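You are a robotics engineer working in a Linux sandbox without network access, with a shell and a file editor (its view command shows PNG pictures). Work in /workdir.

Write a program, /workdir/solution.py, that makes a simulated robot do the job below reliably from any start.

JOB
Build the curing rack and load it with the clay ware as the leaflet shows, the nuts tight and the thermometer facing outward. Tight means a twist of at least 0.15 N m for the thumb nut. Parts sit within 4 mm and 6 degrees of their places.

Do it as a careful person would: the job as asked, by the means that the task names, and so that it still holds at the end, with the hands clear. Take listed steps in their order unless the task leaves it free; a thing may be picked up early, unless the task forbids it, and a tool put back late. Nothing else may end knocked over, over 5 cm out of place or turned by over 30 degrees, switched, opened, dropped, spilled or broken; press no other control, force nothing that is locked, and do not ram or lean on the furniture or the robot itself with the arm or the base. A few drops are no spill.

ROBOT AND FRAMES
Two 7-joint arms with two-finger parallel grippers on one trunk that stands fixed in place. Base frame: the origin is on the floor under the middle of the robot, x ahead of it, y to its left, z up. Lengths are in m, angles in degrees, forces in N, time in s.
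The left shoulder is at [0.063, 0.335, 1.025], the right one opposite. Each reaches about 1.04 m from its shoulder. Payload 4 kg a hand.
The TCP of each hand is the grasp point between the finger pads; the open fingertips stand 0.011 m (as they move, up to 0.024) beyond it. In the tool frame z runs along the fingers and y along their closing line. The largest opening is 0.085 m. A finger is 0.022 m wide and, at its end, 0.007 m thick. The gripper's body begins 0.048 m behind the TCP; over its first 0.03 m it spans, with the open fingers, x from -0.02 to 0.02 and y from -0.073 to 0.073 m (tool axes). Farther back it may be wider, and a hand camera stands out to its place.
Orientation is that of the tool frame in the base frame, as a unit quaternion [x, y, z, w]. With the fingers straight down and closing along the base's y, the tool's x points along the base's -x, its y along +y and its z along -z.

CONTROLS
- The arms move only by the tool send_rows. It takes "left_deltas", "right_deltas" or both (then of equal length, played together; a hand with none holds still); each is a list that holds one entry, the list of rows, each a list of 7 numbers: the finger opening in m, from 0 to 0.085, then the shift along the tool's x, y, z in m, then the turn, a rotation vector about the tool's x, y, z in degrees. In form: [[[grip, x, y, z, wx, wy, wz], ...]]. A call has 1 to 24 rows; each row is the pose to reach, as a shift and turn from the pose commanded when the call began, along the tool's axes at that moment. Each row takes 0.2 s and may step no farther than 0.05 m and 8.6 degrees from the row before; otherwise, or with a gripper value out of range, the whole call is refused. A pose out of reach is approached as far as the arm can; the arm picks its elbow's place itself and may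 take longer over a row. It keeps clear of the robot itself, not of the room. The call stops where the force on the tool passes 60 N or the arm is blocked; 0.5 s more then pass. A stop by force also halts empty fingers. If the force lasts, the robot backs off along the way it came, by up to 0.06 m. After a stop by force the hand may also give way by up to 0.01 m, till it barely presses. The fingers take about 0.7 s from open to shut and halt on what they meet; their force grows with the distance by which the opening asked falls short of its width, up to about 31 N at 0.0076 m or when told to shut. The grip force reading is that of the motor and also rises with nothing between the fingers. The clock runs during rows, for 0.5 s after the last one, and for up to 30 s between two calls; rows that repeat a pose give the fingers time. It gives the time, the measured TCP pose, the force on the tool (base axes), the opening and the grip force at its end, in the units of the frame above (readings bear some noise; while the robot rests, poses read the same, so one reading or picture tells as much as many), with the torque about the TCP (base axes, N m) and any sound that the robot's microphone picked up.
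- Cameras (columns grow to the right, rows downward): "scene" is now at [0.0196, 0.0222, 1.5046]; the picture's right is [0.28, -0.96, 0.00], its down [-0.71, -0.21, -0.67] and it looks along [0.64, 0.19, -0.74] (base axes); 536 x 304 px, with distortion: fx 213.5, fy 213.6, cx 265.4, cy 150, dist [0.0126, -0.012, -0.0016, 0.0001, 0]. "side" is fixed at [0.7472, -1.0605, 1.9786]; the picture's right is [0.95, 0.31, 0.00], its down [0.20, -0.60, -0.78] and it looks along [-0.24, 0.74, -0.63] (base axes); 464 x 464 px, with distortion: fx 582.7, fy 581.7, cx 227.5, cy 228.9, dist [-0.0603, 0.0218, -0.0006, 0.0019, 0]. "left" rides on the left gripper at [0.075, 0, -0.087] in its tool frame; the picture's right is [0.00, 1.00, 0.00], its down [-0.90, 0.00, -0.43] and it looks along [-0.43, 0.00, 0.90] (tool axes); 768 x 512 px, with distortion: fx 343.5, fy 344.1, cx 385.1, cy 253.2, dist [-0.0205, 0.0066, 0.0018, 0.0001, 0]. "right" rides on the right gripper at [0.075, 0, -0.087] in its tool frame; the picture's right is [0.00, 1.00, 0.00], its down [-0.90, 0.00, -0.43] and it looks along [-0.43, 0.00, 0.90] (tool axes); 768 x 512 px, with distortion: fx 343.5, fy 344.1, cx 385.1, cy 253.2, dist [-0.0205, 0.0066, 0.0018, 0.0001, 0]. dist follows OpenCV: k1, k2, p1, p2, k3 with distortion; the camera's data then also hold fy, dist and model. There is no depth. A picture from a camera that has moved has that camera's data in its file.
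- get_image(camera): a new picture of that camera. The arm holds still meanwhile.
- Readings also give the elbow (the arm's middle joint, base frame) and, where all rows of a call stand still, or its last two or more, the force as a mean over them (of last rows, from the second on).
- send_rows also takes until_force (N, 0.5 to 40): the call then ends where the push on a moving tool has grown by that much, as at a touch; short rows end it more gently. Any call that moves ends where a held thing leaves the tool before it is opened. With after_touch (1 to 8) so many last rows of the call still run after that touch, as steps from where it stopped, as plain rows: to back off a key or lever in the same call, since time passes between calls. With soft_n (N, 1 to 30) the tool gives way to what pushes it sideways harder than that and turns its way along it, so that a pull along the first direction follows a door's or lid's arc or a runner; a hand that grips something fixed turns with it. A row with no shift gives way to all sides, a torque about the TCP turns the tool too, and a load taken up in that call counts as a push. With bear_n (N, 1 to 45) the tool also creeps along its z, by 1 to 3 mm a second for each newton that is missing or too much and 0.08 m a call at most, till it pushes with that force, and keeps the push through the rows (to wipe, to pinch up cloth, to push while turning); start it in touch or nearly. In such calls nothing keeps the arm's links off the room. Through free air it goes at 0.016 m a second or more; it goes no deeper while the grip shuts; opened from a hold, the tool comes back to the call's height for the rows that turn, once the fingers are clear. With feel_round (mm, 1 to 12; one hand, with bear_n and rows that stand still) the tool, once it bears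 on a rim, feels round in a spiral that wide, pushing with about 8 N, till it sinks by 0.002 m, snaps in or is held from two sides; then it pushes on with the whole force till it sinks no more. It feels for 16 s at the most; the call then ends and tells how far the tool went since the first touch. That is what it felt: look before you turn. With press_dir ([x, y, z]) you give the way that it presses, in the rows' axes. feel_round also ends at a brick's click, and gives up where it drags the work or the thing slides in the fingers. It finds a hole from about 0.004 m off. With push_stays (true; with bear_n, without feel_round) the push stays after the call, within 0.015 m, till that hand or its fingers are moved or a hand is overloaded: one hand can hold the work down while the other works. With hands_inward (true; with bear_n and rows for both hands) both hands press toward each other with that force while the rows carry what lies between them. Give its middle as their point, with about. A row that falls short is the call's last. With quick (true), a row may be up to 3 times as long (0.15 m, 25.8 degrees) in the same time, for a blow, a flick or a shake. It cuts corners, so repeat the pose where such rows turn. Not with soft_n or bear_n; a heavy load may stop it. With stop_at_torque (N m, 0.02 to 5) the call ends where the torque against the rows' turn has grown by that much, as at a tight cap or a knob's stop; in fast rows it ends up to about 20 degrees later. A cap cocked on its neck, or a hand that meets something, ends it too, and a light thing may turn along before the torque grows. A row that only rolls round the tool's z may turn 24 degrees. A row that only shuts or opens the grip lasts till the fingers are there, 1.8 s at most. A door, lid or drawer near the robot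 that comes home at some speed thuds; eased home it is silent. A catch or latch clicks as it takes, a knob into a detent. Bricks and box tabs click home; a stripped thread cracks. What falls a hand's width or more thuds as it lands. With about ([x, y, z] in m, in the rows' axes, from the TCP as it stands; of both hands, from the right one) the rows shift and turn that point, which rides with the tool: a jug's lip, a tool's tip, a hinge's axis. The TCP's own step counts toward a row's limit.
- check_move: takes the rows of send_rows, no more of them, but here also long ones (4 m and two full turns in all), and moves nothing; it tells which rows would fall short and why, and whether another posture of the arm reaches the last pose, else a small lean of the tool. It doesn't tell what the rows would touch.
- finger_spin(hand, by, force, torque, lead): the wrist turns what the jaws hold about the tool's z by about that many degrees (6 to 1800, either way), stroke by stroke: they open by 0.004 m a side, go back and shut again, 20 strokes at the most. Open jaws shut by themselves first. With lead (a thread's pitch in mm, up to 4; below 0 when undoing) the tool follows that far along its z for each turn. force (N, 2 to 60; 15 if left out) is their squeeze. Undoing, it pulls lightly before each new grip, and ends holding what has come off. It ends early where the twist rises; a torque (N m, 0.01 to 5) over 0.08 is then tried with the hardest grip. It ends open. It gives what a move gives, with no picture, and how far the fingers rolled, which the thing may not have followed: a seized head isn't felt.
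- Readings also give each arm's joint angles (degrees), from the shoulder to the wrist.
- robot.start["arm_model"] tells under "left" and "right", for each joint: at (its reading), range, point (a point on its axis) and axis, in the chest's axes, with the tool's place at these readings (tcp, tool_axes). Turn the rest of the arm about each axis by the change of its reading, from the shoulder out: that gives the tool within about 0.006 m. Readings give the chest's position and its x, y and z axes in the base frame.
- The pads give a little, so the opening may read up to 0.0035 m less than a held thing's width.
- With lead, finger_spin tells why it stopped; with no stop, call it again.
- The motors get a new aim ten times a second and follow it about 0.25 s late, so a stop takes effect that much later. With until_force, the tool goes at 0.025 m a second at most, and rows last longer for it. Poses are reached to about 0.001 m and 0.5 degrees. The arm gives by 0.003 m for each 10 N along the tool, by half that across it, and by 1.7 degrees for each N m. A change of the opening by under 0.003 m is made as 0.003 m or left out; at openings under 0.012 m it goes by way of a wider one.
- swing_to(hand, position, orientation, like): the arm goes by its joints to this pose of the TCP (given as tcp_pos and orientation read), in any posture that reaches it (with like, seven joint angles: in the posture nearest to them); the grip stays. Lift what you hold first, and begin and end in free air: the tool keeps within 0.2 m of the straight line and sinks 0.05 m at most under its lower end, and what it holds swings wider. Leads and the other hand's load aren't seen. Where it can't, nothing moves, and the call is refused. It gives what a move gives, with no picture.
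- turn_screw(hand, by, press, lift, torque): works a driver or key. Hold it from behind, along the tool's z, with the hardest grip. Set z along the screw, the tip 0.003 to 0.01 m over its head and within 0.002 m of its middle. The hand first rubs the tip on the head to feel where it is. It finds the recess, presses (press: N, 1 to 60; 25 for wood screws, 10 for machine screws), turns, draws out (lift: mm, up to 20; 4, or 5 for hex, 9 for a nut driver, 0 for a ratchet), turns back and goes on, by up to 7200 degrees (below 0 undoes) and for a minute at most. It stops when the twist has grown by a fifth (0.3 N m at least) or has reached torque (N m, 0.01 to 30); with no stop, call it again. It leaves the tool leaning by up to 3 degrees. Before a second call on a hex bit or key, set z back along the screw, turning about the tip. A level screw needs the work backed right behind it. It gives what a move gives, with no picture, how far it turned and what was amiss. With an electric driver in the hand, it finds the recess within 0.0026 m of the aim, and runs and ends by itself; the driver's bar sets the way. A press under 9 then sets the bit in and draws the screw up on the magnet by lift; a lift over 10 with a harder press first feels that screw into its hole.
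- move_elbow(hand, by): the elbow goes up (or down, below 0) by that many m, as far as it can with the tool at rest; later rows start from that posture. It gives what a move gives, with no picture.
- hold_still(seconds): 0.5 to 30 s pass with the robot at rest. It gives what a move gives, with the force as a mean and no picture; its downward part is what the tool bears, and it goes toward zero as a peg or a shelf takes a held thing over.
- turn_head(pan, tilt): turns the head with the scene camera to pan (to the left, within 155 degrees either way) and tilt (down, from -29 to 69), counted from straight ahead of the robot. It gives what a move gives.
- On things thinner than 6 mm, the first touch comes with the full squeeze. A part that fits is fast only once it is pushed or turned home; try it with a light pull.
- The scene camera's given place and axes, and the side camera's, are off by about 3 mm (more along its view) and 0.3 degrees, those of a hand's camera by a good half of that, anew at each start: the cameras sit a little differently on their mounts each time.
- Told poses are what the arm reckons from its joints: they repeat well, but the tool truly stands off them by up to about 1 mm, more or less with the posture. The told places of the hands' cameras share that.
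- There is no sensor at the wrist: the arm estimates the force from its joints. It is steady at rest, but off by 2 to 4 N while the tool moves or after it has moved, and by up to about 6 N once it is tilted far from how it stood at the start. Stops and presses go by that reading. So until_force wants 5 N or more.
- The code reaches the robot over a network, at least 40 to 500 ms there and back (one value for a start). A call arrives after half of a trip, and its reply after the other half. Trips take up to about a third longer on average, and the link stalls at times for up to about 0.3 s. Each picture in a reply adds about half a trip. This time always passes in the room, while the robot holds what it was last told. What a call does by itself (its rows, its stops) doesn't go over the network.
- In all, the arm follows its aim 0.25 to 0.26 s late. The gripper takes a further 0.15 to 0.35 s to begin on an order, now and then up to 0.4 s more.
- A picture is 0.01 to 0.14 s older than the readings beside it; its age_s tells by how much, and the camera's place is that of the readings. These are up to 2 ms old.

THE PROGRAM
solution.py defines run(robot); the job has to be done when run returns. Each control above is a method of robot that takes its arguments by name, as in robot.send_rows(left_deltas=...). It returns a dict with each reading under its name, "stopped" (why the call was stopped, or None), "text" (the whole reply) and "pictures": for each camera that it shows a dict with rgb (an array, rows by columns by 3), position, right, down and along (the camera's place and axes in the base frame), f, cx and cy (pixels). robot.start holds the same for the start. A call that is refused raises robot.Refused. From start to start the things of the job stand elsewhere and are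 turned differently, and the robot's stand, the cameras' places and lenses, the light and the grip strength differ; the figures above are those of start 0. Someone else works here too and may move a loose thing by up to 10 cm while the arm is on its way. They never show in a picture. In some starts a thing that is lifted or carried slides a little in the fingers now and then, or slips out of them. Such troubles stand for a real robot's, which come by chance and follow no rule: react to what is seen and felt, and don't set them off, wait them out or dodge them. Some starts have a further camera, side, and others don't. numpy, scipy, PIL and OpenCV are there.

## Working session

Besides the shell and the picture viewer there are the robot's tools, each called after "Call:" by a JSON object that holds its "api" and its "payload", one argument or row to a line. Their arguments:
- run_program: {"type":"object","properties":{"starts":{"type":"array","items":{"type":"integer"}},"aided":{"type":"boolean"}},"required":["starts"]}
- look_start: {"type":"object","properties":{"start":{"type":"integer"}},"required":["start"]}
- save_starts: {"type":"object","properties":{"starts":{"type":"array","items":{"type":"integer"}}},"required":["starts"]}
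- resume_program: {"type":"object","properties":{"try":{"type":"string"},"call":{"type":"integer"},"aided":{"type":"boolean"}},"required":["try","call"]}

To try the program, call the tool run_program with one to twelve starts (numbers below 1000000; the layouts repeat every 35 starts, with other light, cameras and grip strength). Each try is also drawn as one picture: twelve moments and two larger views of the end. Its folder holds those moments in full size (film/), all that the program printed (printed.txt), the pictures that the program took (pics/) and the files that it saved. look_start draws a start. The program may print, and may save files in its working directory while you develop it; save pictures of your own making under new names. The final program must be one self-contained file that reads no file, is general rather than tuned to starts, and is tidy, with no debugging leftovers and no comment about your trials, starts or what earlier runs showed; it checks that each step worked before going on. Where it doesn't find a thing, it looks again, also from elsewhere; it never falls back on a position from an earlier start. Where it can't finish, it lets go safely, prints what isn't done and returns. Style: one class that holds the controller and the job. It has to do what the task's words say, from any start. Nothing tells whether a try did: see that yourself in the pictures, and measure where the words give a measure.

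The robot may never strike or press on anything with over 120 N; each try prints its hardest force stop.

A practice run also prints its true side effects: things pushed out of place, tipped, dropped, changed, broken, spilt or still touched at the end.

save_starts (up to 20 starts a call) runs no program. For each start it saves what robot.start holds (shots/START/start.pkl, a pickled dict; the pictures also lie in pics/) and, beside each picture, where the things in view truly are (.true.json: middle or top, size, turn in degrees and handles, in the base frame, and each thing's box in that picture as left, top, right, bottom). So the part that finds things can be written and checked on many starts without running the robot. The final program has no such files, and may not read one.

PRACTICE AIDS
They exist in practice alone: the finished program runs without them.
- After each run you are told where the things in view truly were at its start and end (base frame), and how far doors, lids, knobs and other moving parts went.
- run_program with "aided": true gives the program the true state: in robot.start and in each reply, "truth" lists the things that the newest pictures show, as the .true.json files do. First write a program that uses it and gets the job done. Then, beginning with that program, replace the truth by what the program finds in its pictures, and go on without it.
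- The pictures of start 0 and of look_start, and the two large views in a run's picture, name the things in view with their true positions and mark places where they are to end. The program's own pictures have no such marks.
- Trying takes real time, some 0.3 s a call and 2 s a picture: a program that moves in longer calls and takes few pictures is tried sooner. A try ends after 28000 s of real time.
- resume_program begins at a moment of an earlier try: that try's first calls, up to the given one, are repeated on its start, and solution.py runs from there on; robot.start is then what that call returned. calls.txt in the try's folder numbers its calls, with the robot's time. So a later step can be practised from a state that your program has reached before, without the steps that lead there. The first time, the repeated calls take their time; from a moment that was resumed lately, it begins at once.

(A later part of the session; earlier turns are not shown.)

```bash
cd /workdir && sed -n 1,420p src/p2.py
```

```text
# ------------------------------------------------------------------- pictures


def make_view(picture, opening=None, mount=np.eye(4)):
    """A picture, undistorted, with its projection; for a hand's camera also the hand at this opening."""
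    told = shift(*picture["position"])
    told[:3, :3] = Rotation.from_matrix(np.array([picture["right"], picture["down"], picture["along"]]).T).as_matrix()
    lens = np.array([[picture["f"], 0, picture["cx"]], [0, picture.get("fy", picture["f"]), picture["cy"]], [0, 0, 1]])
    rgb = np.ascontiguousarray(picture["rgb"][..., :3], np.float32)
    maps = cv2.initUndistortRectifyMap(lens, np.array(picture.get("dist", [0] * 5), float), None, lens,
                                       rgb.shape[1::-1], cv2.CV_32FC1)
    rgb = cv2.GaussianBlur(cv2.remap(rgb, *maps, cv2.INTER_CUBIC, borderMode=cv2.BORDER_REPLICATE), (0, 0), 0.7)
    view = Record(rgb=np.maximum(rgb, 0), lens=lens, projection=lens @ inverse(told @ mount)[:3],
                  eye=(told @ mount)[:3, 3], tool=told @ inverse(CAMERA), maps={})
    view.dx, view.dy = (cv2.Sobel(view.rgb, -1, i, 1 - i, scale=0.125) for i in (1, 0))
    view.hand = [] if opening is None else [thing(hand_kind(round(opening * 1000)), view.tool)]
    view.clear, view.changed = uncovered(view, view.hand), None
    return view


def project(view, points):
    image = points @ view.projection[:, :3].T + view.projection[:, 3]
    return image[..., :2] / np.maximum(image[..., 2:], 0.005)


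def sample(image, pixels):
    """Values of an image at a two-dimensional array of pixels; zero outside it."""
    return cv2.remap(image, np.clip(pixels, -9, 9999).astype(np.float32), None, cv2.INTER_LINEAR)


def uncovered(view, parts):
    """The mask of the pixels that none of the parts covers."""
    mask = np.zeros(view.rgb.shape[:2], np.uint8)
    mask[4:-4, 4:-4] = 1
    for part in parts:
        for piece in part.kind.solids:
            outline = cv2.convexHull(project(view, carry(part.pose, piece.points)).clip(-9999, 9999).astype(np.int32))
            cv2.fillConvexPoly(mask, outline, 0)
            cv2.polylines(mask, [outline], True, 0, 9)
    return mask


def changes(view, earlier):
    """The mask of the pixels around which a view differs from an earlier one from the same place."""
    planes = [(one.projection @ shift(z=BOARD))[:, [0, 1, 3]] for one in (view, earlier)]
    before = cv2.warpPerspective(earlier.rgb, planes[0] @ inverse(planes[1]), view.rgb.shape[1::-1],
                                 borderMode=cv2.BORDER_REPLICATE)
    now, before = (np.log(cv2.GaussianBlur(rgb, (0, 0), 0.8) + 25) for rgb in (view.rgb, before))
    now -= np.median((now - before)[::4, ::4], axis=(0, 1))
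    excess = now - np.clip(now, cv2.erode(before, None), cv2.dilate(before, None))
    return view.clear * cv2.dilate((cv2.blur(norm(excess), (9, 9)) > 0.04).astype(np.uint8), np.ones((7, 7)))


def novelty(views, part):
    """From 1 where the views show a change all along the part's length to -1 where they show none; 0 out of sight."""
    spine = carry(part.pose, np.linspace(0.1, 1.9, 12)[:, None] * part.kind.middle)
    changed = seen = np.zeros(12, bool)
    for view in views:
        pixels = project(view, spine)[None]
        seen, changed = seen | (sample(view.clear, pixels) > 0), changed | (sample(view.changed, pixels) > 0)
    return np.mean(2.0 * changed - seen)


def camera_mount(views):
    """How a hand's camera sits off its told place, from the edges of the open fingers."""
    edges = np.vstack([np.c_[np.linspace(a, b, 49)[np.linspace(1, 47, n).round().astype(int)],
                             np.tile(np.subtract(b, a), (n, 1))] for a, b, n in FINGER_EDGES]) / 1000
    edges = np.vstack([edges, edges * [1, -1, 1, -1, 1, -1]])
    spread = np.array([0.001, 0.001, 0.002, 0.09, 0.09, 0.09, 0.3])

    def mount(x):
        return shift(*x[:3]) @ turn(*x[3:6])

    def pixels(x, ahead=0.0):
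        image = carry(inverse(CAMERA @ mount(x)), edges[:, :3] + ahead * edges[:, 3:]) @ views[0].lens.T
        return image[:, :2] / image[:, 2:]

    def rises(view, x, steps):
        places = pixels(x)[:, None] + steps[:, None] * normals[:, None]
        return sample(view.dx, places).mean(2) * normals[:, :1] + sample(view.dy, places).mean(2) * normals[:, 1:]

    x, rows = np.zeros(7), np.arange(len(edges))
    normals = (pixels(x, 0.01) - pixels(x))[:, ::-1] * [1, -1]
    normals /= norm(normals)[:, None]
    slopes = np.stack([((pixels(1e-4 * way) - pixels(x)) * normals).sum(1) / 1e-4 for way in np.eye(7)[:3]])
    profiles = np.mean([rises(view, x, np.arange(-40, 40.1, 0.5)).clip(0, 10) for view in views], 0)
    grid = np.array(list(itertools.product(*[np.arange(-r, r + 0.1, 0.4) / 1000 for r in (5, 5, 8)])))
    x[:3] = grid[profiles[rows, (2 * (grid @ slopes + 40)).round().astype(int).clip(0, 160)].sum(1).argmax()]
    for reach in (2.5, 1.5):
        steps, start = np.arange(-reach - 0.5, reach + 0.6, 0.5), pixels(x)
        profiles = np.array([rises(view, x, steps) for view in views])
        best = profiles[..., 1:-1].argmax(2) + 1
        a, b, c = (np.take_along_axis(profiles, best[..., None] + i, 2)[..., 0] for i in (-1, 0, 1))
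        offsets, sure = steps[best] + 0.25 * (a - c) / np.minimum(a - 2 * b + c, -1e-6), (b > 2.5) & (b >= a) & (b >= c)
        x = least_squares(lambda y: np.r_[(((pixels(y) - start) * normals).sum(1) + y[6] - offsets)[sure],
                                          np.tile(0.1 * y / spread, 40 * len(views))],
                          x, loss="cauchy", f_scale=0.4, x_scale=spread).x
    return mount(x)


def hidden(eye, points, part, margin=0.0):
    """Which points the part, grown by the margin, hides from the eye."""
    def nearby(body):
        along = np.clip(((body.middle - local) * sight).sum(1) / (sight * sight).sum(1), 0, 1)
        return np.flatnonzero(norm(local + along[:, None] * sight - body.middle) < body.radius + abs(margin))

    back = inverse(part.pose)
    local = carry(back, points)
    sight = carry(back, eye) - local
    near, found = nearby(part.kind), np.zeros(len(points), bool)
    if len(near):
        normals, offsets = part.kind.planes[:, :3].T, part.kind.planes[:, 3] - margin
        rate = sight[near] @ normals + 1e-12
        cross = -(local[near] @ normals + offsets) / rate
        enter = np.maximum.reduceat(np.where(rate < 0, cross, 0), part.kind.first_planes, 1).clip(0)
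        found[near] = (enter < np.minimum.reduceat(np.where(rate > 0, cross, 1), part.kind.first_planes, 1)).any(1)
    return found


def silhouette(view, points, count):
    """Evenly spaced points of the outline of a convex cloud, each with the outline's direction."""
    pixels = project(view, points).astype(np.float32)
    order = cv2.convexHull(pixels, returnPoints=False)[:, 0]
    order = np.r_[order, order[0]]
    length = np.r_[0, np.cumsum(norm(np.diff(pixels[order], axis=0)))]
    count = int(np.clip(min(length[-1] / 4, norm(np.diff(points[order], axis=0)).sum() / 0.0025), 8, count))
    steps = ((np.arange(count) + 0.5) * length[-1] / count + [[0], [-1.5], [1.5]]) % (length[-1] + 1e-6)
    here, before, after = np.stack([np.interp(steps, length, points[order, i]) for i in range(3)], 2)
    return np.hstack([here, (after - before) / (norm(after - before)[:, None] + 1e-12)])


def visible_edges(view, parts, others=None):
    """Points on the parts' edges that the camera sees, and the edges' normals in the picture.

    With others given, what these, the hand and the picture's border hide is left out as well."""
    edges = []
    for part in parts:
        drawn, skins = part.kind.edges, [piece.skin for piece in part.kind.solids if piece.skin is not None]
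        edges.append(np.hstack([carry(part.pose, drawn[:, :3]), drawn[:, 3:] @ part.pose[:3, :3].T]))
        edges += [silhouette(view, carry(part.pose, skin), 64) for skin in skins]
    edges = np.vstack(edges)
    points = edges[:, :3]
    pixels = project(view, points)
    along = project(view, points + 1e-4 * edges[:, 3:]) - pixels
    seen = norm(along) > 0.02 * 1e-4 * view.lens[0, 0] / norm(points - view.eye)
    blockers = [(part, -0.0005) for part in parts]
    if others is not None:
        seen &= ((pixels > 5) & (pixels < np.array(view.rgb.shape[1::-1]) - 6)).all(1)
        blockers += [(part, 0.001) for part in view.hand + others]
    for part, margin in blockers:
        if seen.any():
            seen[seen] = ~hidden(view.eye, points[seen], part, margin)
    along = along[seen] / norm(along[seen])[:, None]
    return points[seen], np.c_[along[:, 1], -along[:, 0]]


def nearest_edges(view, points, normals, reach):
    """For each point, how many pixels along its normal the best picture edge lies, and its strength."""
    steps = np.arange(-reach - 0.5, reach + 0.6, 0.5)
    pixels = project(view, points)[:, None] + steps[:, None] * normals[:, None]
    dx, dy = sample(view.dx, pixels), sample(view.dy, pixels)
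    nx, ny = normals[:, 0, None, None], normals[:, 1, None, None]
    across, aside = norm(dx * nx + dy * ny), norm(dy * nx - dx * ny)
    inner = across[:, 1:-1]
    peak = (inner >= across[:, 2:]) & (inner > across[:, :-2]) & (aside[:, 1:-1] < 0.6 * inner)
    merit = peak * np.sqrt(inner) * np.exp(-(steps[1:-1] / reach) ** 2)
    rows, best = np.arange(len(points)), merit.argmax(1) + 1
    a, b, c = (across[rows, best + i] for i in (-1, 0, 1))
    return steps[best] + 0.25 * (a - c) / np.minimum(a - 2 * b + c, -1e-6), b * peak.any(1)


def fit(views, parts, others, freedom, reaches=(5, 3, 2, 2), pivot=None, focus=1.0, start=np.eye(4)):
    """Moves the parts as one body onto the pictures' edges, beginning with the motion start.

    freedom is the likely size of the shift along and the turn about each axis of the pivot; edges farther from
    it than focus count less. Returns the motion, its quality (0 to about 2) and the share of edges in view."""
    def equations(view, reach):
        points, normals = visible_edges(view, moved(parts, motion), others)
        if len(points) < 8:
            return np.zeros((0, 8))
        offsets, strength = nearest_edges(view, points, normals, reach)
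        pixels, arms = project(view, points), points - centre
        ways = [pivot[:3, i] for i in range(3)] + [np.cross(pivot[:3, i], arms) for i in range(3)]
        slopes = np.stack([((project(view, points + 1e-5 * way) - pixels) * normals).sum(1) for way in ways], 1)
        return np.c_[slopes * scale / 1e-5, offsets, np.minimum(strength / 8, 1) / (1 + (norm(arms) / focus) ** 2)]

    def rating(view):
        group = moved(parts, motion)
        points, normals = visible_edges(view, group, others)
        if len(points) < 8:
            return 0.0, 0.0
        offsets, strength = nearest_edges(view, points, normals, 2)
        match = np.mean(np.minimum(strength / 4, 1) * (abs(offsets) < 1.2))
        likeness = scan(view, group[0], points, normals, np.zeros((1, 3)), 1.5)[0]
        return match + likeness, len(points) / max(len(visible_edges(view, group)[0]), 1)

    pivot = shift(*carry(start, middle_of(parts[0]))[0]) if pivot is None else pivot
    scale = np.r_[freedom[:3], np.radians(freedom[3:])]
    total, motion = np.zeros(6), start
    for reach in reaches:
        centre = carry(motion @ inverse(start), pivot[:3, 3])
        rows = np.vstack([equations(view, reach) for view in views])
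        if not len(rows):
            break
        slopes, offsets, trust, step = rows[:, :6], rows[:, 6], rows[:, 7], np.zeros(6)
        for spread in (reach, reach / 2, reach / 4, reach / 4):
            weighted = slopes.T * trust / (1 + ((offsets - slopes @ step) / spread) ** 2)
            step = np.linalg.solve(weighted @ slopes + np.eye(6), weighted @ offsets - total)
        total += step
        motion = pivot @ shift(*(total * scale)[:3]) @ turn(*np.degrees(total * scale)[3:]) @ inverse(pivot) @ start
    quality, share = np.mean([rating(view) for view in views], 0)
    return Record(motion=motion, quality=quality, share=share)


def best_of(results):
    return max(results, key=lambda result: result.quality)


def direction_map(view, blur):
    """Edge directions as doubled angles, so that texture averages out; and where the view is clear."""
    if blur not in view.maps:
        xx, yy, xy = ((a * b) @ np.ones(3, np.float32) for a, b in
                      ((view.dx, view.dx), (view.dy, view.dy), (view.dx, view.dy)))
        weight = view.clear / (xx + yy + 30)
        layers = cv2.merge([(xx - yy) * weight, 2 * xy * weight, view.clear.astype(np.float32)])
        view.maps[blur] = cv2.GaussianBlur(layers, (0, 0), blur)
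    return view.maps[blur]


def tint_map(view, tint):
    """How well each pixel has the tint (0 to 1) against the picture's usual colour; and where the view is clear."""
    if tint not in view.maps:
        logs = np.log(view.rgb + 6)
        usual = np.median(logs[::4, ::4][view.clear[::4, ::4] > 0], axis=0)
        red, green, blue = cv2.split(logs - usual.astype(np.float32))
        value = {"dark": (-0.5 - green) / 0.5,
                 "blue": (blue - red - 0.45) / 0.3,
                 "brass": (green - blue - 0.3) / 0.3,
                 "steel": np.minimum((blue - red + 0.15) / 0.4, (green + 0.8) / 0.3)}[tint]
        view.maps[tint] = cv2.merge([np.clip(value, 0, 1) * view.clear, view.clear.astype(np.float32)])
    return view.maps[tint]


def scan(view, part, points, normals, offsets, blur):
    """How well the picture shows these edges, and the part's tint within its outline, at each of the offsets."""
    moves = (view.projection[:, :3] @ offsets.T).astype(np.float32)[:, None]

    def values(image, places):
        u, v, w = (view.projection[:, :3] @ places.T + view.projection[:, 3:]).astype(np.float32)[..., None] + moves
        w = 1 / np.maximum(w, 0.02)
        return cv2.remap(image, u * w, v * w, cv2.INTER_LINEAR)

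    found, (nx, ny) = values(direction_map(view, blur), points), normals.T.astype(np.float32)
    score = (nx * nx - ny * ny) @ found[..., 0] + 2 * nx * ny @ found[..., 1]
    score /= np.maximum(found[..., 2].sum(0), 0.6 * len(points))
    for piece in part.kind.solids:
        if piece.tint:
            middle = carry(part.pose, piece.middle)
            spokes = silhouette(view, carry(part.pose, piece.points), 12)[:, :3] - middle
            sums = [values(tint_map(view, piece.tint), middle + length * spokes).sum(0).T
                    for length in (0.7, 1.15 + 0.004 / norm(spokes)[:, None])]
            inside, outside = (tinted / np.maximum(clear, 0.4 * len(spokes)) for tinted, clear in sums)
            score += 0.6 * (inside - outside) - 1.5 * np.maximum(0.35 - inside, 0) * (part.kind is NUT)
    return score


def sightings(view, parts, guesses, half, count, blur, others=None, mask=None, plane=np.eye(4)):
    """The most promising motions of the parts in a square of the plane, up to half its side from the guessed ones.

    What the others hide is left out. With a mask, only places count where the part's middle falls on it."""
    part = parts[0]
    stride = 1.5 * blur * max(view.eye[2] - carry(guesses[0], middle_of(part))[0, 2], 0.08) / view.lens[0, 0]
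    steps = np.linspace(-half, half, 1 + 2 * int(np.ceil(half / stride)))
    offsets = np.stack(np.meshgrid(steps, steps), -1).reshape(-1, 2) @ plane[:3, :2].T
    peaks = []
    for guess in guesses:
        group, scores = moved(parts, guess), np.zeros(len(offsets), np.float32)
        usable = np.ones(len(offsets), bool)
        if mask is not None:
            usable = sample(mask, project(view, middle_of(group[0]) + offsets)[None])[0] > 0
        points, normals = visible_edges(view, group, others) if usable.any() else ((), ())
        if len(points):
            few = np.linspace(0, len(points) - 1, min(len(points), 50 if mask is not None else 400)).astype(int)
            scores[usable] = scan(view, group[0], points[few], normals[few], offsets[usable], blur)
            scores *= scores == cv2.dilate(scores.reshape(len(steps), -1), np.ones((5, 5))).ravel()
            peaks += [(scores[i], shift(*offsets[i]) @ guess) for i in np.argsort(-scores)[:3] if scores[i] > 0]
    kept = []
    for _, motion in sorted(peaks, key=lambda peak: -peak[0]):
        points = carry(motion @ part.pose, part.kind.points)
        if all(norm(points - other).max() > 3 * stride for _, other in kept):
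            kept.append((motion, points))
            if len(kept) == count:
                break
    return [motion for motion, _ in kept]


def is_large(part):
    return part.kind.radius > 0.1


def yaw_step(part):
    """How finely the part's turn about the upright has to be searched; zero where it can't be seen."""
    if part.kind.symmetry == ROUND and abs(part.pose[2, 2]) > 0.8:
        return 0.0
    return 4.0 if is_large(part) else 15.0


def locate(view, parts, others, half=0.01, sweep=0.0, start=np.eye(4)):
    """Finds parts that lie within half of where start puts them, turned about the upright by no more than sweep."""
    def search(start, half, step, count, blur, reaches):
        def merit(result):
            return result.quality - 0.3 * norm((result.motion @ inverse(start) @ pivot - pivot)[:3, 3]) / half

        seen = visible_edges(view, moved(parts, start), others)[0]
        pivot = shift(*np.vstack([seen, carry(start, middle_of(parts[0]))]).mean(0))
        guesses = [pivot @ turn(z=i * step) @ inverse(pivot) @ start for i in range(-count, count + 1)]
        results = [fit([view], parts, others, [0.004, 0.004, 0.0007, 0, 0, step], reaches, pivot, start=guess)
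                   for guess in [start] + sightings(view, parts, guesses, half, 4, blur, others)]
        return max(results, key=merit)

    step = yaw_step(parts[0])
    count = int(sweep / step) if step else 0
    if not is_large(parts[0]):
        return search(start, half, step, count, 1.5, (4, 3, 2))
    return search(search(start, half, step, count, 4.0, (6, 4, 3, 2)).motion, 0.007, 1.0, 3, 1.0, (3, 2, 2))


def find(views, parts, known, number, backdrop=()):
    """Searches the views for like groups of parts, given as one rests at the origin. Returns rated motions.

    Places are left out where nothing has changed or, if that isn't known, where known things are seen,
    other than those of the backdrop's kinds."""
    part, large = parts[0], is_large(parts[0])
    period = 360 / part.kind.symmetry if abs(part.pose[2, 2]) > 0.8 else 360
    yaws = np.arange(0, period, yaw_step(part) * (1 if large else 1.5)) if yaw_step(part) else [0]
    half, count, blur, reaches = (0.5, 4, 4.0, (6, 4, 2)) if large else (0.05, 10, 1.5, (3, 2))
    tiles = [(0.5, 0.1)] if large else list(itertools.product(np.arange(0.25, 0.9, 0.1), np.arange(-0.6, 0.8, 0.1)))
    rough = []
    for view in views:
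        mask = uncovered(view, view.hand + [other for other in known if all(other.kind is not one for one in backdrop)])
        shown = [tile for tile in tiles if large or mask_meets(view, mask, middle_of(part) + (*tile, 0), half)]
        guesses = [shift(*tile) @ turn(z=yaw) for tile in shown for yaw in yaws]
        mask = mask if view.changed is None else view.changed
        for guess in sightings(view, parts, guesses, half, count, blur, mask=mask) if shown else []:
            result = fit([view], parts, known, [0.004, 0.004, 0, 0, 0, yaw_step(part)], reaches, start=guess)
            rough.append((result.quality * min(2 * result.share, 1), result.motion))
    rated = []
    for _, guess in apart(rough, part, 0.01)[:2 * number + 3]:
        results = [locate(view, parts, known, 0.008, min(period / 2, 8 if large else 45), guess) for view in views
                   if mask_meets(view, view.clear, carry(guess, middle_of(part))[0], 0)]
        results = [result for result in results if result.share > 0.5]
        if results:
            rated.append((sum(result.quality for result in results) / (len(results) + 0.2), best_of(results).motion))
    return apart(rated, part, part.kind.radius * 0.6)


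def find_leaflet(scene, views):
    """The leaflet's stand as the head sees it, measured more closely where a hand's view shows enough of it."""
    leaflet = [thing(LEAFLET, shift(z=COUNTER))]
    guesses = [shift(0.6, 0.1) @ turn(z=yaw) for yaw in range(-20, 21, 4)]
    motion = best_of(locate(scene, leaflet, [], 0.03, 4, guess)
                     for guess in sightings(scene, leaflet, guesses, 0.3, 8, 4.0)).motion
    for view in views:
        result = fit([view], leaflet, [], [0.008, 0.008, 0, 0, 0, 1.5], (12, 8, 4, 2), start=motion)
        if result.share > 0.2 and result.quality > 1.2:
            motion = result.motion
    return moved(leaflet, motion)


def mask_meets(view, mask, middle, half):
    """Whether some of a level square around the middle falls on the mask."""
    points = middle + np.array(list(itertools.product((-half, 0, half), (-half, 0, half), (0,))))
    return sample(mask, project(view, points)[None]).any()


def apart(rated, part, distance):
    """The rated motions, best first, without those that put the part near a better one."""
    kept = []
    for rating, motion in sorted(rated, key=lambda pair: -pair[0]):
        if all(displacement(part, inverse(other) @ motion) > distance for _, other in kept):
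            kept.append((rating, motion))
    return kept


def turned_to(part, turned):
    """The motion that gives the part this turn and leaves the middle of its main body in place."""
    middle = part.kind.solids[0].middle
    return shift(*carry(part.pose, middle)[0]) @ turned @ shift(*-middle) @ inverse(part.pose)


def grounded(part, turned, level, view):
    """The motion that gives the part this turn and takes it along the line of sight until it rests on the level."""
    motion, sight = turned_to(part, turned), middle_of(part) - view.eye
    return shift(*(sight * (level - lowest(moved([part], motion)[0])) / sight[2])) @ motion


def resting(views, parts, others, turned, level, half):
    """Measures parts that rest on a level with about this turn."""
    sweep = yaw_step(thing(parts[0].kind, turned))
    result = locate(views[-1], parts, others, half, sweep, grounded(parts[0], turned, level, views[0]))
    if len(views) == 1:
        return result
    return fit(views, parts, others, [0.002, 0.002, 0.0007, 0, 0, sweep / 4], start=result.motion)


def leaning(views, parts, others, start, spread=8):
    """Measures parts in any attitude near the start. A nut's underside has faint edges, which is allowed for."""
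    part = parts[0]
    result = fit(views, parts, others, [0.005, 0.005, 0.005, spread, spread, spread * (part.kind.symmetry != ROUND)],
                 (6, 5, 4, 3, 2, 2), start @ part.pose @ shift(*part.kind.middle), start=start)
    eyes = carry(inverse(result.motion @ part.pose), [view.eye for view in views])
    result.quality += 0.18 * (part.kind is NUT) * np.mean(eyes[:, 2] < -0.2 * norm(eyes))
    return result


def toppled(views, part, others, levels, half, tumbled):
    """Measures a fallen post or thermometer: flat on one of the levels, else aslant as far as the views show it.

    If it may have tumbled, one view is searched for all its attitudes, and two for its depth in the first."""
    axis, sight, starts = part.pose[:3, 2], middle_of(part) - views[0].eye, []
```

```bash
cd /workdir && sed -n 420,547p src/p2.py && cat src/p3.py
```

```text
    axis, sight, starts = part.pose[:3, 2], middle_of(part) - views[0].eye, []
    if tumbled and len(views) == 1:
        guesses = [grounded(part, turn(z=yaw) @ turn(*rotation_vector(pose)), levels[0], views[0])
                   for pose in part.kind.lying + part.kind.aslant for yaw in range(0, 360, 10)]
        starts = sightings(views[0], [part], guesses, half, 12, 1.5, others)
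    elif tumbled:
        plane = np.eye(4)
        plane[:3, :3] = np.linalg.qr(np.c_[sight, axis, np.cross(sight, axis)])[0]
        guesses = [turned_to(part, turn(*lean * plane[:3, 2]) @ turn(*rotation_vector(part.pose)) @ turn(z=roll))
                   for lean in range(-60, 61, 6) for roll in (0, 30, -30)]
        starts = sightings(views[-1], [part], guesses, 0.04, 12, 1.5, others, plane=plane)
    if tumbled or abs(axis[2]) > 0.01:
        starts += [np.eye(4), locate(views[-1], [part], others, half, yaw_step(part)).motion]
    results = [leaning(views, [part], others, start) for start in starts]
    aslant = best_of([Record(motion=np.eye(4), quality=0)] + results)
    rough = moved([part], aslant.motion)[0]
    flats = [turn(z=bearing(rough.pose[:3, 2]) - bearing(pose[:3, 2])) @ turn(*rotation_vector(pose))
             for pose in part.kind.lying]
    flat = max(flats, key=lambda one: one[:3, 1] @ rough.pose[:3, 1])
    levels = levels if starts else [lowest(part)]
    result = best_of(resting(views, [rough], others, flat, level, half) for level in levels)
    result.motion = result.motion @ aslant.motion
    result = aslant if aslant.quality > result.quality + 0.2 / len(views) else result
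    if part.kind is POST:
        result.motion = post_as_gripped(views, result.motion @ part.pose, others) @ inverse(part.pose)
    return result


def propped(view, deck):
    """Rated poses in which the deck may lean on the rack, about where it is known to be but at any height."""
    tilts = [turn(y=angle) for angle in range(-24, 25, 8)] + [turn(x=angle) for angle in (-24, -12, 12, 24)]
    guesses = [shift(*deck.pose[:2, 3], COUNTER + height) @ turn(z=heading(deck.pose) + yaw) @ tilt @ inverse(deck.pose)
               for height in (0.04, 0.065, 0.09, 0.115) for yaw in range(-24, 25, 4) for tilt in tilts]
    results = [fit([view], [deck], [], [0.01, 0.01, 0.01, 8, 8, 4], (12, 8, 6, 4, 3, 2, 2), start=start)
               for start in sightings(view, [deck], guesses, 0.1, 10, 4.0)]
    return [(result.quality, result.motion @ deck.pose) for result in results if result.share > 0.5]


def post_as_gripped(views, pose, others):
    """A fallen post's pose with a face upward, as the pads will roll it, and the stud at the end that shows one."""
    def evidence(one):
        results = [fit([view], [thing(TIP, one)], others + [thing(BAR, one)], [0.0005] * 3 + [0] * 3, (2, 2))
                   for view in views]
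        return sum(result.quality - 0.6 for result in results if result.share)

    pose = shift(*pose[:3, 3]) @ turn(z=bearing(pose[:3, 2])) @ turn(y=angle_between(pose[:3, 2], UP))
    other = pose @ shift(z=SHOULDER) @ turn(x=180)
    return other if evidence(other) > evidence(pose) + 0.2 else pose


def at_rest(views, parts, others, levels, tumbled=False):
    """Measures parts that rest near their poses: upright on one of the levels, else aslant or fallen.

    A round part that may have tumbled is tried with its axis in all directions."""
    def stand(level):
        return resting(views, parts, others, turn(z=heading(part.pose)), level, half)

    def lean(start, spread=8):
        return leaning(views, parts, others, start, spread)

    part, half = parts[0], 0.028 if tumbled and len(views) == 1 else 0.012
    if part.kind.holder:
        standing = part.pose[2, 2] > 0.99
        results = [stand(level) for level in levels if standing or tumbled]
        if not standing or tumbled and not part.base and best_of(results).quality < 1.5:
            results.append(toppled(views, part, others, levels, half, tumbled))
        return best_of(results)
    starts = (np.eye(4), locate(views[-1], parts, others, half, yaw_step(part)).motion) if is_fallen(part) else ()
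    fallen = [lean(start) for start in starts]
    if fallen and not tumbled:
        return best_of(fallen)
    upright = best_of(map(stand, levels))
    free = best_of(fallen or [lean(upright.motion), lean(np.eye(4))])
    if tumbled and part.kind.symmetry == ROUND:
        rough = moved(parts, best_of([upright, free]).motion)[0]
        turns = [turn(z=yaw) @ turn(y=tilt) for tilt, step in zip(range(0, 181, 30), (360, 60, 36, 30, 36, 60, 360))
                 for yaw in range(0, 360, step)]
        free = best_of([free] + [lean(turned_to(rough, one) @ rough.pose @ inverse(part.pose), 12) for one in turns])
        free = best_of([free, lean(free.motion)])
    slant = np.radians(angle_between((free.motion @ part.pose)[:3, 2], UP)) * part.kind.radius
    plain = slant > (0.004 if len(views) > 1 or is_large(part) else 0.007)
    return free if plain and free.quality > upright.quality + 0.05 else upright


def dial_side(view, part):
    """1 if the thermometer's face lies as its pose says, -1 if on the other side, 0 if the view can't tell."""
    def grey(radius):
        return sample(view.rgb, project(view, circle(radius, disc)[:, :3])[None])[0].mean(1)

    eye = carry(inverse(part.pose @ DIAL), view.eye)[0]
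    disc = part.pose @ DIAL @ shift(z=0.007 * np.sign(eye[2]))
    if norm(eye) > 0.3 or abs(eye[2]) < 0.45 * norm(eye) or not mask_meets(view, view.clear, disc[:3, 3], 0):
        return 0
    hub = min(grey(radius).min() for radius in (0.0005, 0.0015, 0.0025)) < 0.85 * np.median(grey(0.007))
    return int(np.sign(eye[2])) * (1 if hub else -1)


def in_hand(view, part):
    """Measures a held part, which may have slid from the pose in which it was taken. Returns the motion.

    A post that is seen edge-on fits too easily, since its foot then falls on its top."""
    def merit(result):
        slide = norm(carry(result.motion - np.eye(4), carry(part.pose, part.kind.points))).max()
        edge_on = part.kind is POST and abs(carry(inverse(result.motion @ part.pose), view.eye)[0, :2]).max() < 0.009
        return result.quality - min(25 * slide, 0.3) - 0.3 * edge_on

    pivot, pads = view.tool @ shift(z=fingertip(part.kind.width) - 0.01), view.tool @ turn(x=90)
    firm = fit([view], [part], [], [0.0006, 0.0004, 0.0006, 0.3, 0.7, 0.3], (4, 3, 2, 2), pivot)
    angles = (0, -3, 3) if is_large(part) else (0, -5, 5, -10, 10, -16, 16)
    pitches = [pivot @ turn(y=angle) @ inverse(pivot) for angle in angles]
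    slips = sightings(view, [part], pitches, 0.014, 12, 1.5, [], plane=pads)
    for drop in (0.012, 0.024, 0.036) if part.kind is POST else ():
        sunk = [pivot @ turn(y=angle) @ inverse(pivot) @ shift(z=-drop) for angle in range(-15, 16, 3)]
        slips += sightings(view, [part], sunk, 0.007, 6, 1.5, [], plane=pads)
    starts = [(pitch, (8, 5, 3, 2, 2)) for pitch in pitches] + [(slip, (4, 3, 2, 2)) for slip in slips]
    loose = max((fit([view], [part], [], [0.002, 0.0004, 0.002, 0.5, 3, 1], reaches, pivot, start=start)
                 for start, reaches in starts), key=merit)
    return (loose if is_large(part) or merit(loose) > merit(firm) + 0.16 else firm).motion


def stem_swing(view, part):
    """How far a held thermometer has rolled between the pads, which only its stem shows. Returns the motion."""
    pivot, stem, case = part.pose @ DIAL, thing(STEM, part.pose), thing(CASE, part.pose)
    result = best_of(fit([view], [stem], [case], [0, 0, 0, 1.5, 0, 2], (3, 2, 2), pivot,
                         start=pivot @ turn(z=roll) @ inverse(pivot)) for roll in range(-12, 13, 3))
    return result.motion if result.quality > 0.8 else np.eye(4)


# ----------------------------------------------------------------------- arms

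SIDES = {"left": 1, "right": -1}
REACH, UPPER_ARM, FOREARM, BEND = 0.722, 0.4208, 0.3143, 112


def wrist_of(hand, tool):
    """The way from the shoulder to the wrist."""
    return tool[:3, 3] - 0.3095 * tool[:3, 2] - (0.06, 0.33 * SIDES[hand], 1.025)


def bearing(vector):
    return np.degrees(np.arctan2(vector[1], vector[0]))


def tilt_of(tool):
    return angle_between(tool[:3, 2], -UP)


def joint_angles(hand, tool):
    """The arm's joint angles for a tool pose, with the elbow up."""
    wrist, side = wrist_of(hand, tool), SIDES[hand]
    elbow = np.arccos(np.clip((wrist @ wrist - UPPER_ARM ** 2 - FOREARM ** 2) / (2 * UPPER_ARM * FOREARM), -1, 1))
    lean = np.arccos(wrist[2] / norm(wrist)) - np.arctan2(FOREARM * np.sin(elbow), UPPER_ARM + FOREARM * np.cos(elbow))
    rest = (turn(z=bearing(wrist)) @ turn(y=np.degrees(lean + elbow))).T @ tool
    return np.degrees([-side * np.radians(bearing(wrist)), lean, 0, elbow, side * np.arctan2(rest[1, 2], rest[0, 2]),
                       np.arccos(np.clip(rest[2, 2], -1, 1)), side * np.arctan2(-rest[2, 1], rest[2, 0])])


def strain(hand, tool):
    """How awkward a tool pose is for the arm; infinite where it is out of range."""
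    wrist, tilt = wrist_of(hand, tool), tilt_of(tool)
    if not 0.36 < norm(wrist) < REACH or tilt > 62:
        return np.inf
    bend, roll = np.abs(joint_angles(hand, tool)[5:])
    if bend > BEND or roll > 160:
        return np.inf
    near_trunk = wrist[0] < 0.2 and wrist[1] * SIDES[hand] < -0.3
    return (max(norm(wrist) - 0.64, 0) / 0.08) ** 2 + (roll / 160) ** 4 + (tilt / 45) ** 2 + 3 * near_trunk


def within_reach(hand, tool):
    """The pose, drawn level toward the shoulder as far as the arm's length and the wrist's bend demand."""
    for _ in range(20):
        wrist = wrist_of(hand, tool)
        excess = max(norm(wrist) - REACH - 0.004, 0.0015 * (joint_angles(hand, tool)[5] - BEND - 1.5))
        if excess < 0.0005:
            break
        tool = shift(*(-excess * wrist[:2] / norm(wrist[:2]))) @ tool
    return tool


def tilt_and_yaw(hand, tool):
    """Splits a tool's turn into a tilt and a yaw that is counted within the last joint's range."""
    axis = np.cross(-UP, tool[:3, 2])
    tilt = axis / (norm(axis) + 1e-12) * tilt_of(tool)
    ahead = bearing(wrist_of(hand, tool))
    return np.r_[tilt, ahead + (heading(turn(*-tilt) @ tool @ DOWN) - ahead) % 360]


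def glide(hand, start, goal, stride=0.03):
    """Poses along a straight way on which the last joint stays within its range."""
    a, b = (np.r_[pose[:3, 3], tilt_and_yaw(hand, pose)] for pose in (start, goal))
    count = int(np.ceil(max(norm(b[:3] - a[:3]) / stride, norm(b[3:] - a[3:]) / 6.5, 1)))
    return [shift(*p[:3]) @ turn(*p[3:6]) @ turn(z=p[6]) @ DOWN for p in np.linspace(a, b, count + 1)[1:]]


def gap(a, b):
    """A lower bound of the distance between two parts."""
    def beyond(one, other):
        points = carry(inverse(other.pose) @ one.pose, one.kind.points)
        heights = points @ other.kind.planes[:, :3].T + other.kind.planes[:, 3]
        return np.maximum.reduceat(np.minimum.reduceat(heights, one.kind.first_points), other.kind.first_planes, 1)

    rough = norm(middle_of(a) - middle_of(b)) - a.kind.radius - b.kind.radius
    return rough if rough > 0.02 else np.maximum(beyond(a, b), beyond(b, a).T).min()


def clearance(body, obstacles):
    return min([1.0] + [gap(a, b) for a in body for b in obstacles])


def lowest(part):
    return carry(part.pose, part.kind.points)[:, 2].min()


def hand_body(opening):
    return [thing(hand_kind(round(opening * 1000)), np.eye(4)), thing(WRIST, np.eye(4))]


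def crowding(tool, kind_of, obstacles, least=0.0015):
    """How tight the hand stands among the obstacles around a part of this kind; infinite if it would touch."""
    body = moved(hand_body(kind_of.opening), tool)
    room = min(clearance(body[:1], obstacles), clearance(body[1:], obstacles) - 0.006, lowest(body[1]) - BOARD)
    return np.inf if room < least else (max(0.01 - room, 0) / 0.008) ** 2


def blindness(tool, spot, radius, obstacles):
    """How much of the near side of a level circle around the spot the obstacles hide from the hand's camera."""
    eye = (tool @ CAMERA)[:3, 3]
    points = spot + radius * np.array([turn(z=bearing(eye - spot) + angle)[:3, 0] for angle in (-50, 0, 50)])
    return np.any([hidden(eye, points, other) for other in obstacles], 0).mean()


def is_overhung(tool, body, obstacles):
    """Whether the body would meet the deck if it rose from here."""
    decks = [other for other in obstacles if is_large(other) and lowest(other) > tool[2, 3]]
    return bool(decks) and any(clearance(moved(body, shift(z=z) @ tool), decks) < 0.002
                               for z in np.arange(0.015, 0.13, 0.015))


def stand_off(tool, body, distance, obstacles):
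    """The tool drawn away by the distance: upward, or back along itself and out from under the deck."""
    if not is_overhung(tool, body, obstacles):
        return shift(z=distance) @ tool
    backed = [tool @ shift(z=-distance - more) for more in (0.01, 0.04, 0.07)]
    return next((pose for pose in backed if not is_overhung(pose, body, obstacles)), backed[-1])


def has_way_out(hand, tool, kind_of, obstacles):
    body = hand_body(kind_of.opening)
    if not is_overhung(tool, body, obstacles):
        return True
    hover = stand_off(tool, body, kind_of.hover, obstacles)
    return not is_overhung(hover, body, obstacles) and all(
        strain(hand, pose) + crowding(pose, kind_of, obstacles) < np.inf for pose in glide(hand, tool, hover, 0.02))


def easiest(hand, tools, kind_of, spot, obstacles, surcharges=0):
    """The cost and the index of the best of these tool poses for taking or leaving a part at the spot."""
    strains = [max(strain(hand, tool), strain(hand, shift(z=kind_of.hover) @ tool)) for tool in tools]
    strains, rim, best = np.add(surcharges, strains), spot + (kind_of.entry + 0.002) * UP, (np.inf, 0)
    for i in np.argsort(strains):
        if strains[i] >= best[0]:
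            break
        cost = strains[i] + crowding(tools[i], kind_of, obstacles)
        if cost < best[0] and has_way_out(hand, tools[i], kind_of, obstacles):
            best = min(best, (cost + 1.5 * blindness(tools[i], rim, kind_of.width / 2, obstacles), i))
    return best


def grasp_on(part, grip):
    """The tool pose of a grip on the part, raised so that the fingertips clear what the part rests on."""
    fingers, tool = hand_kind(round(part.kind.width * 1000)), part.pose @ grip
    if is_large(part):
        return part.pose @ shift(z=max(part.kind.spare - lowest(thing(fingers, grip)), 0)) @ grip
    floor = part.pose[2, 3] if part.pose[2, 2] > 0.99 else lowest(part)
    return shift(z=max(floor + part.kind.spare - lowest(thing(fingers, tool)), 0)) @ tool


def plan_strokes(hand, stud, grip, obstacles):
    """The best clockwise stroke of the hand about a nut on a stud: its cost, its first yaw and its length."""
    if tilt_of(grip) > 32:
        return np.inf, 0, 0
    yaws = np.arange(0, -360, -10)
    tools = [stud @ shift(z=-THREAD) @ turn(z=yaw) @ grip for yaw in yaws]
    costs = [strain(hand, tool) for tool in tools]
    costs = 2 * [cost if cost == np.inf else cost + crowding(tool, NUT, obstacles) for cost, tool in zip(costs, tools)]
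    return min((max(costs[i:i + steps + 1]) + 90 / steps - 5 + 3 * (tilt_of(grip) > 4), yaws[i], 10 * steps)
               for i in range(36) for steps in range(9, 19))


def plan_release(hand, kind_of, grip, goal, obstacles, onto_stud=False):
    """The cost of leaving a part in this grip at the goal, and the best of its like positions there."""
    if onto_stud:
        cost, yaw, _ = plan_strokes(hand, goal, grip, obstacles)
        return cost, turn(z=yaw)
    cost, i = easiest(hand, [goal @ spin @ grip for spin in kind_of.spins], kind_of, goal[:3, 3], obstacles)
    return cost, kind_of.spins[i]


def plan_transfer(part, goal, obstacles, failed, onto_stud=False):
    """The easiest way for one hand to take the part and leave it at the goal, shunning grasps that have failed.

    Where the usual grip isn't possible, a shallower one is taken, or one elsewhere along a fallen post.
    A grip in which the camera looks along a post counts as harder, since a slide can't be measured well then."""
    def surcharge(grip, grasp):
        if abs((inverse(part.pose @ grip) @ grasp)[1, 3]) > 0.002:
            return np.inf
        end_on = max(5 - 100 * norm((grip @ CAMERA)[:2, 3]), 0) if kind_of is POST else 0
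        return end_on + 2.0 * sum(
            other is hand and norm((tool - grasp)[:3, 3]) < 0.02 and norm(rotation_vector(inverse(tool) @ grasp)) < 25
            for other, tool in failed)

    kind_of, best = part.kind, Record(cost=np.inf)
    places = (0, -0.022, 0.022, -0.042) if kind_of is POST and is_fallen(part) else (0,)
    for shallower, along in itertools.product((0, 0.004), places):
        for hand, one in itertools.product(SIDES, kind_of.grips):
            grips = [shift(z=along) @ spin @ one @ shift(z=-shallower) for spin in kind_of.spins]
            grips = [grip for grip in grips if (part.pose @ grip)[2, 2] < -0.46]
            grasps = [grasp_on(part, grip) for grip in grips]
            cost, i = easiest(hand, grasps, kind_of, part.pose[:3, 3], obstacles, list(map(surcharge, grips, grasps)))
            if cost < best.cost:
                more, spin = plan_release(hand, kind_of, inverse(part.pose) @ grasps[i], goal, obstacles, onto_stud)
                if cost + more < best.cost:
                    best = Record(cost=cost + more, hand=hand, grip=grips[i], spin=spin, goal=goal)
        if best.cost < np.inf:
            break
    return best


def plan_relay(part, goal, spots, obstacles, failed):
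    """The first transfer on the part's way to the goal, which may lead over free spots, to change hands or grips.

    A post that lies aslant can't be measured well, so it is first laid flat."""
    def leg(start, end):
        return plan_transfer(thing(part.kind, start), end, obstacles, failed, part.kind is NUT and end is goal)

    aslant = part.kind is POST and 0.1 < abs(part.pose[2, 2]) < 0.99
    best = Record(cost=np.inf) if aslant else leg(part.pose, goal)
    flats = [turn(z=yaw) @ shift(*(-part.kind.middle[2] * pose[:2, 2])) @ pose for pose in part.kind.lying
             for yaw in range(0, 360, 45) if (aslant or is_fallen(part)) and abs(pose[2, 2]) < 0.5]
    total = best.cost
    for spot in spots:
        if total < (4 if spot is spots[0] else 12):
            break
        standing = 1 + leg(spot, goal).cost
        stops = [spot @ flat for flat in flats if norm(carry(spot @ flat - part.pose, part.kind.points)).max() > 0.01]
        for stop in stops if aslant else [spot] + stops:
            first = leg(part.pose, stop)
            if first.cost + 1 < total:
                rest = standing if stop is spot else 1 + min(leg(stop, goal).cost, leg(stop, spot).cost + standing)
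                if first.cost + rest < total:
                    total, best = first.cost + rest, first
    return best


def route(hand, start, goal, body, obstacles, low):
    """A way from start to goal that climbs no higher than the obstacles demand. Gives its least room and its poses.

    A low way, for a load, stays down as long as it can and may go round in front of the obstacles."""
    def at(pose, height, back=0.0):
        return shift(-np.clip(pose[0, 3] - 0.33, 0, back), 0, height - pose[2, 3]) @ pose

    def headway(pose):
        """The room at the lowest clear height over a pose of the track, and that height."""
        best = (-np.inf, floor)
        for height in np.arange(floor, max(floor + 0.01, 1.26), 0.015):
            tool = within_reach(hand, at(pose, height))
            parts = moved(body, tool)
            room = min(clearance(parts, obstacles), min(map(lowest, parts)) - BOARD + 0.003)
            best = max(best, (room if norm(wrist_of(hand, tool)) > 0.33 else -1.0, height))
            if best[0] > 0.012:
                break
        return best

    floor, ways = (min if low else max)(start[2, 3], goal[2, 3]), []
    for back in (0, 0.08, 0.16):
        corners = [at(start, floor), at(start, floor, back), at(goal, floor, back), at(goal, floor)]
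        legs = [glide(hand, a, b) for a, b in zip(corners, corners[1:]) if not np.allclose(a, b)]
        track = sum(legs, corners[:1])
        rooms, heights = zip((1.0, start[2, 3]), *map(headway, track[1:-1]), (1.0, goal[2, 3]))
        heights = np.minimum(np.maximum.accumulate(heights), np.maximum.accumulate(heights[::-1])[::-1])
        heights = np.max([heights, np.r_[heights[1:], 0], np.r_[0, heights[:-1]]], 0)
        path = [within_reach(hand, at(pose, height)) for pose, height in zip(track, heights)]
        ways.append((min(*rooms, 0.012), -np.sum(heights - COUNTER), path))
        if ways[-1][0] == 0.012 and (not low or len(track) < 5):
            break
    room, _, path = max(ways, key=lambda way: way[:2])
    return room, path


def honeycomb(rings, spacing, yaw):
    """Level offsets in so many rings, from the middle outward; those along the yaw come first."""
    steps = range(rings, -rings - 1, -1)
    places = [(i + j / 2, 0.866 * j, 0) for i in steps for j in steps if abs(i + j) <= rings]
    return spacing * carry(turn(z=yaw), sorted(places, key=lambda place: np.hypot(place[0], 1.1 * place[1])))


def overlook(x, y, height=1.33):
    """The tool pose whose camera looks straight down from here."""
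    return shift(x, y, height) @ turn(z=-90) @ turn(x=180) @ inverse(CAMERA)


def viewpoints(hand, part):
    """Tool poses all around a part, from which the hand's camera sees it closely."""
    middle, distance = middle_of(part), 0.07 + min(part.kind.radius, 0.1)
    outward = bearing(wrist_of(hand, shift(*middle) @ DOWN))
    return [shift(*middle) @ turn(z=outward) @ turn(y=-lean) @ turn(z=yaw) @ shift(z=distance) @ DOWN
            for lean in (0, 20, 40) for yaw in range(0, 360, 20)]


def aloft(hand, tool):
    """The pose raised above everything on the counter."""
    return within_reach(hand, shift(z=max(1.2 - tool[2, 3], 0)) @ tool)


def parking(hand):
    return shift(0.45, 0.6 * SIDES[hand], 1.2) @ turn(z=180 + 35 * SIDES[hand]) @ DOWN


def place_of(seat):
    return seat.host.pose @ seat.offset
```

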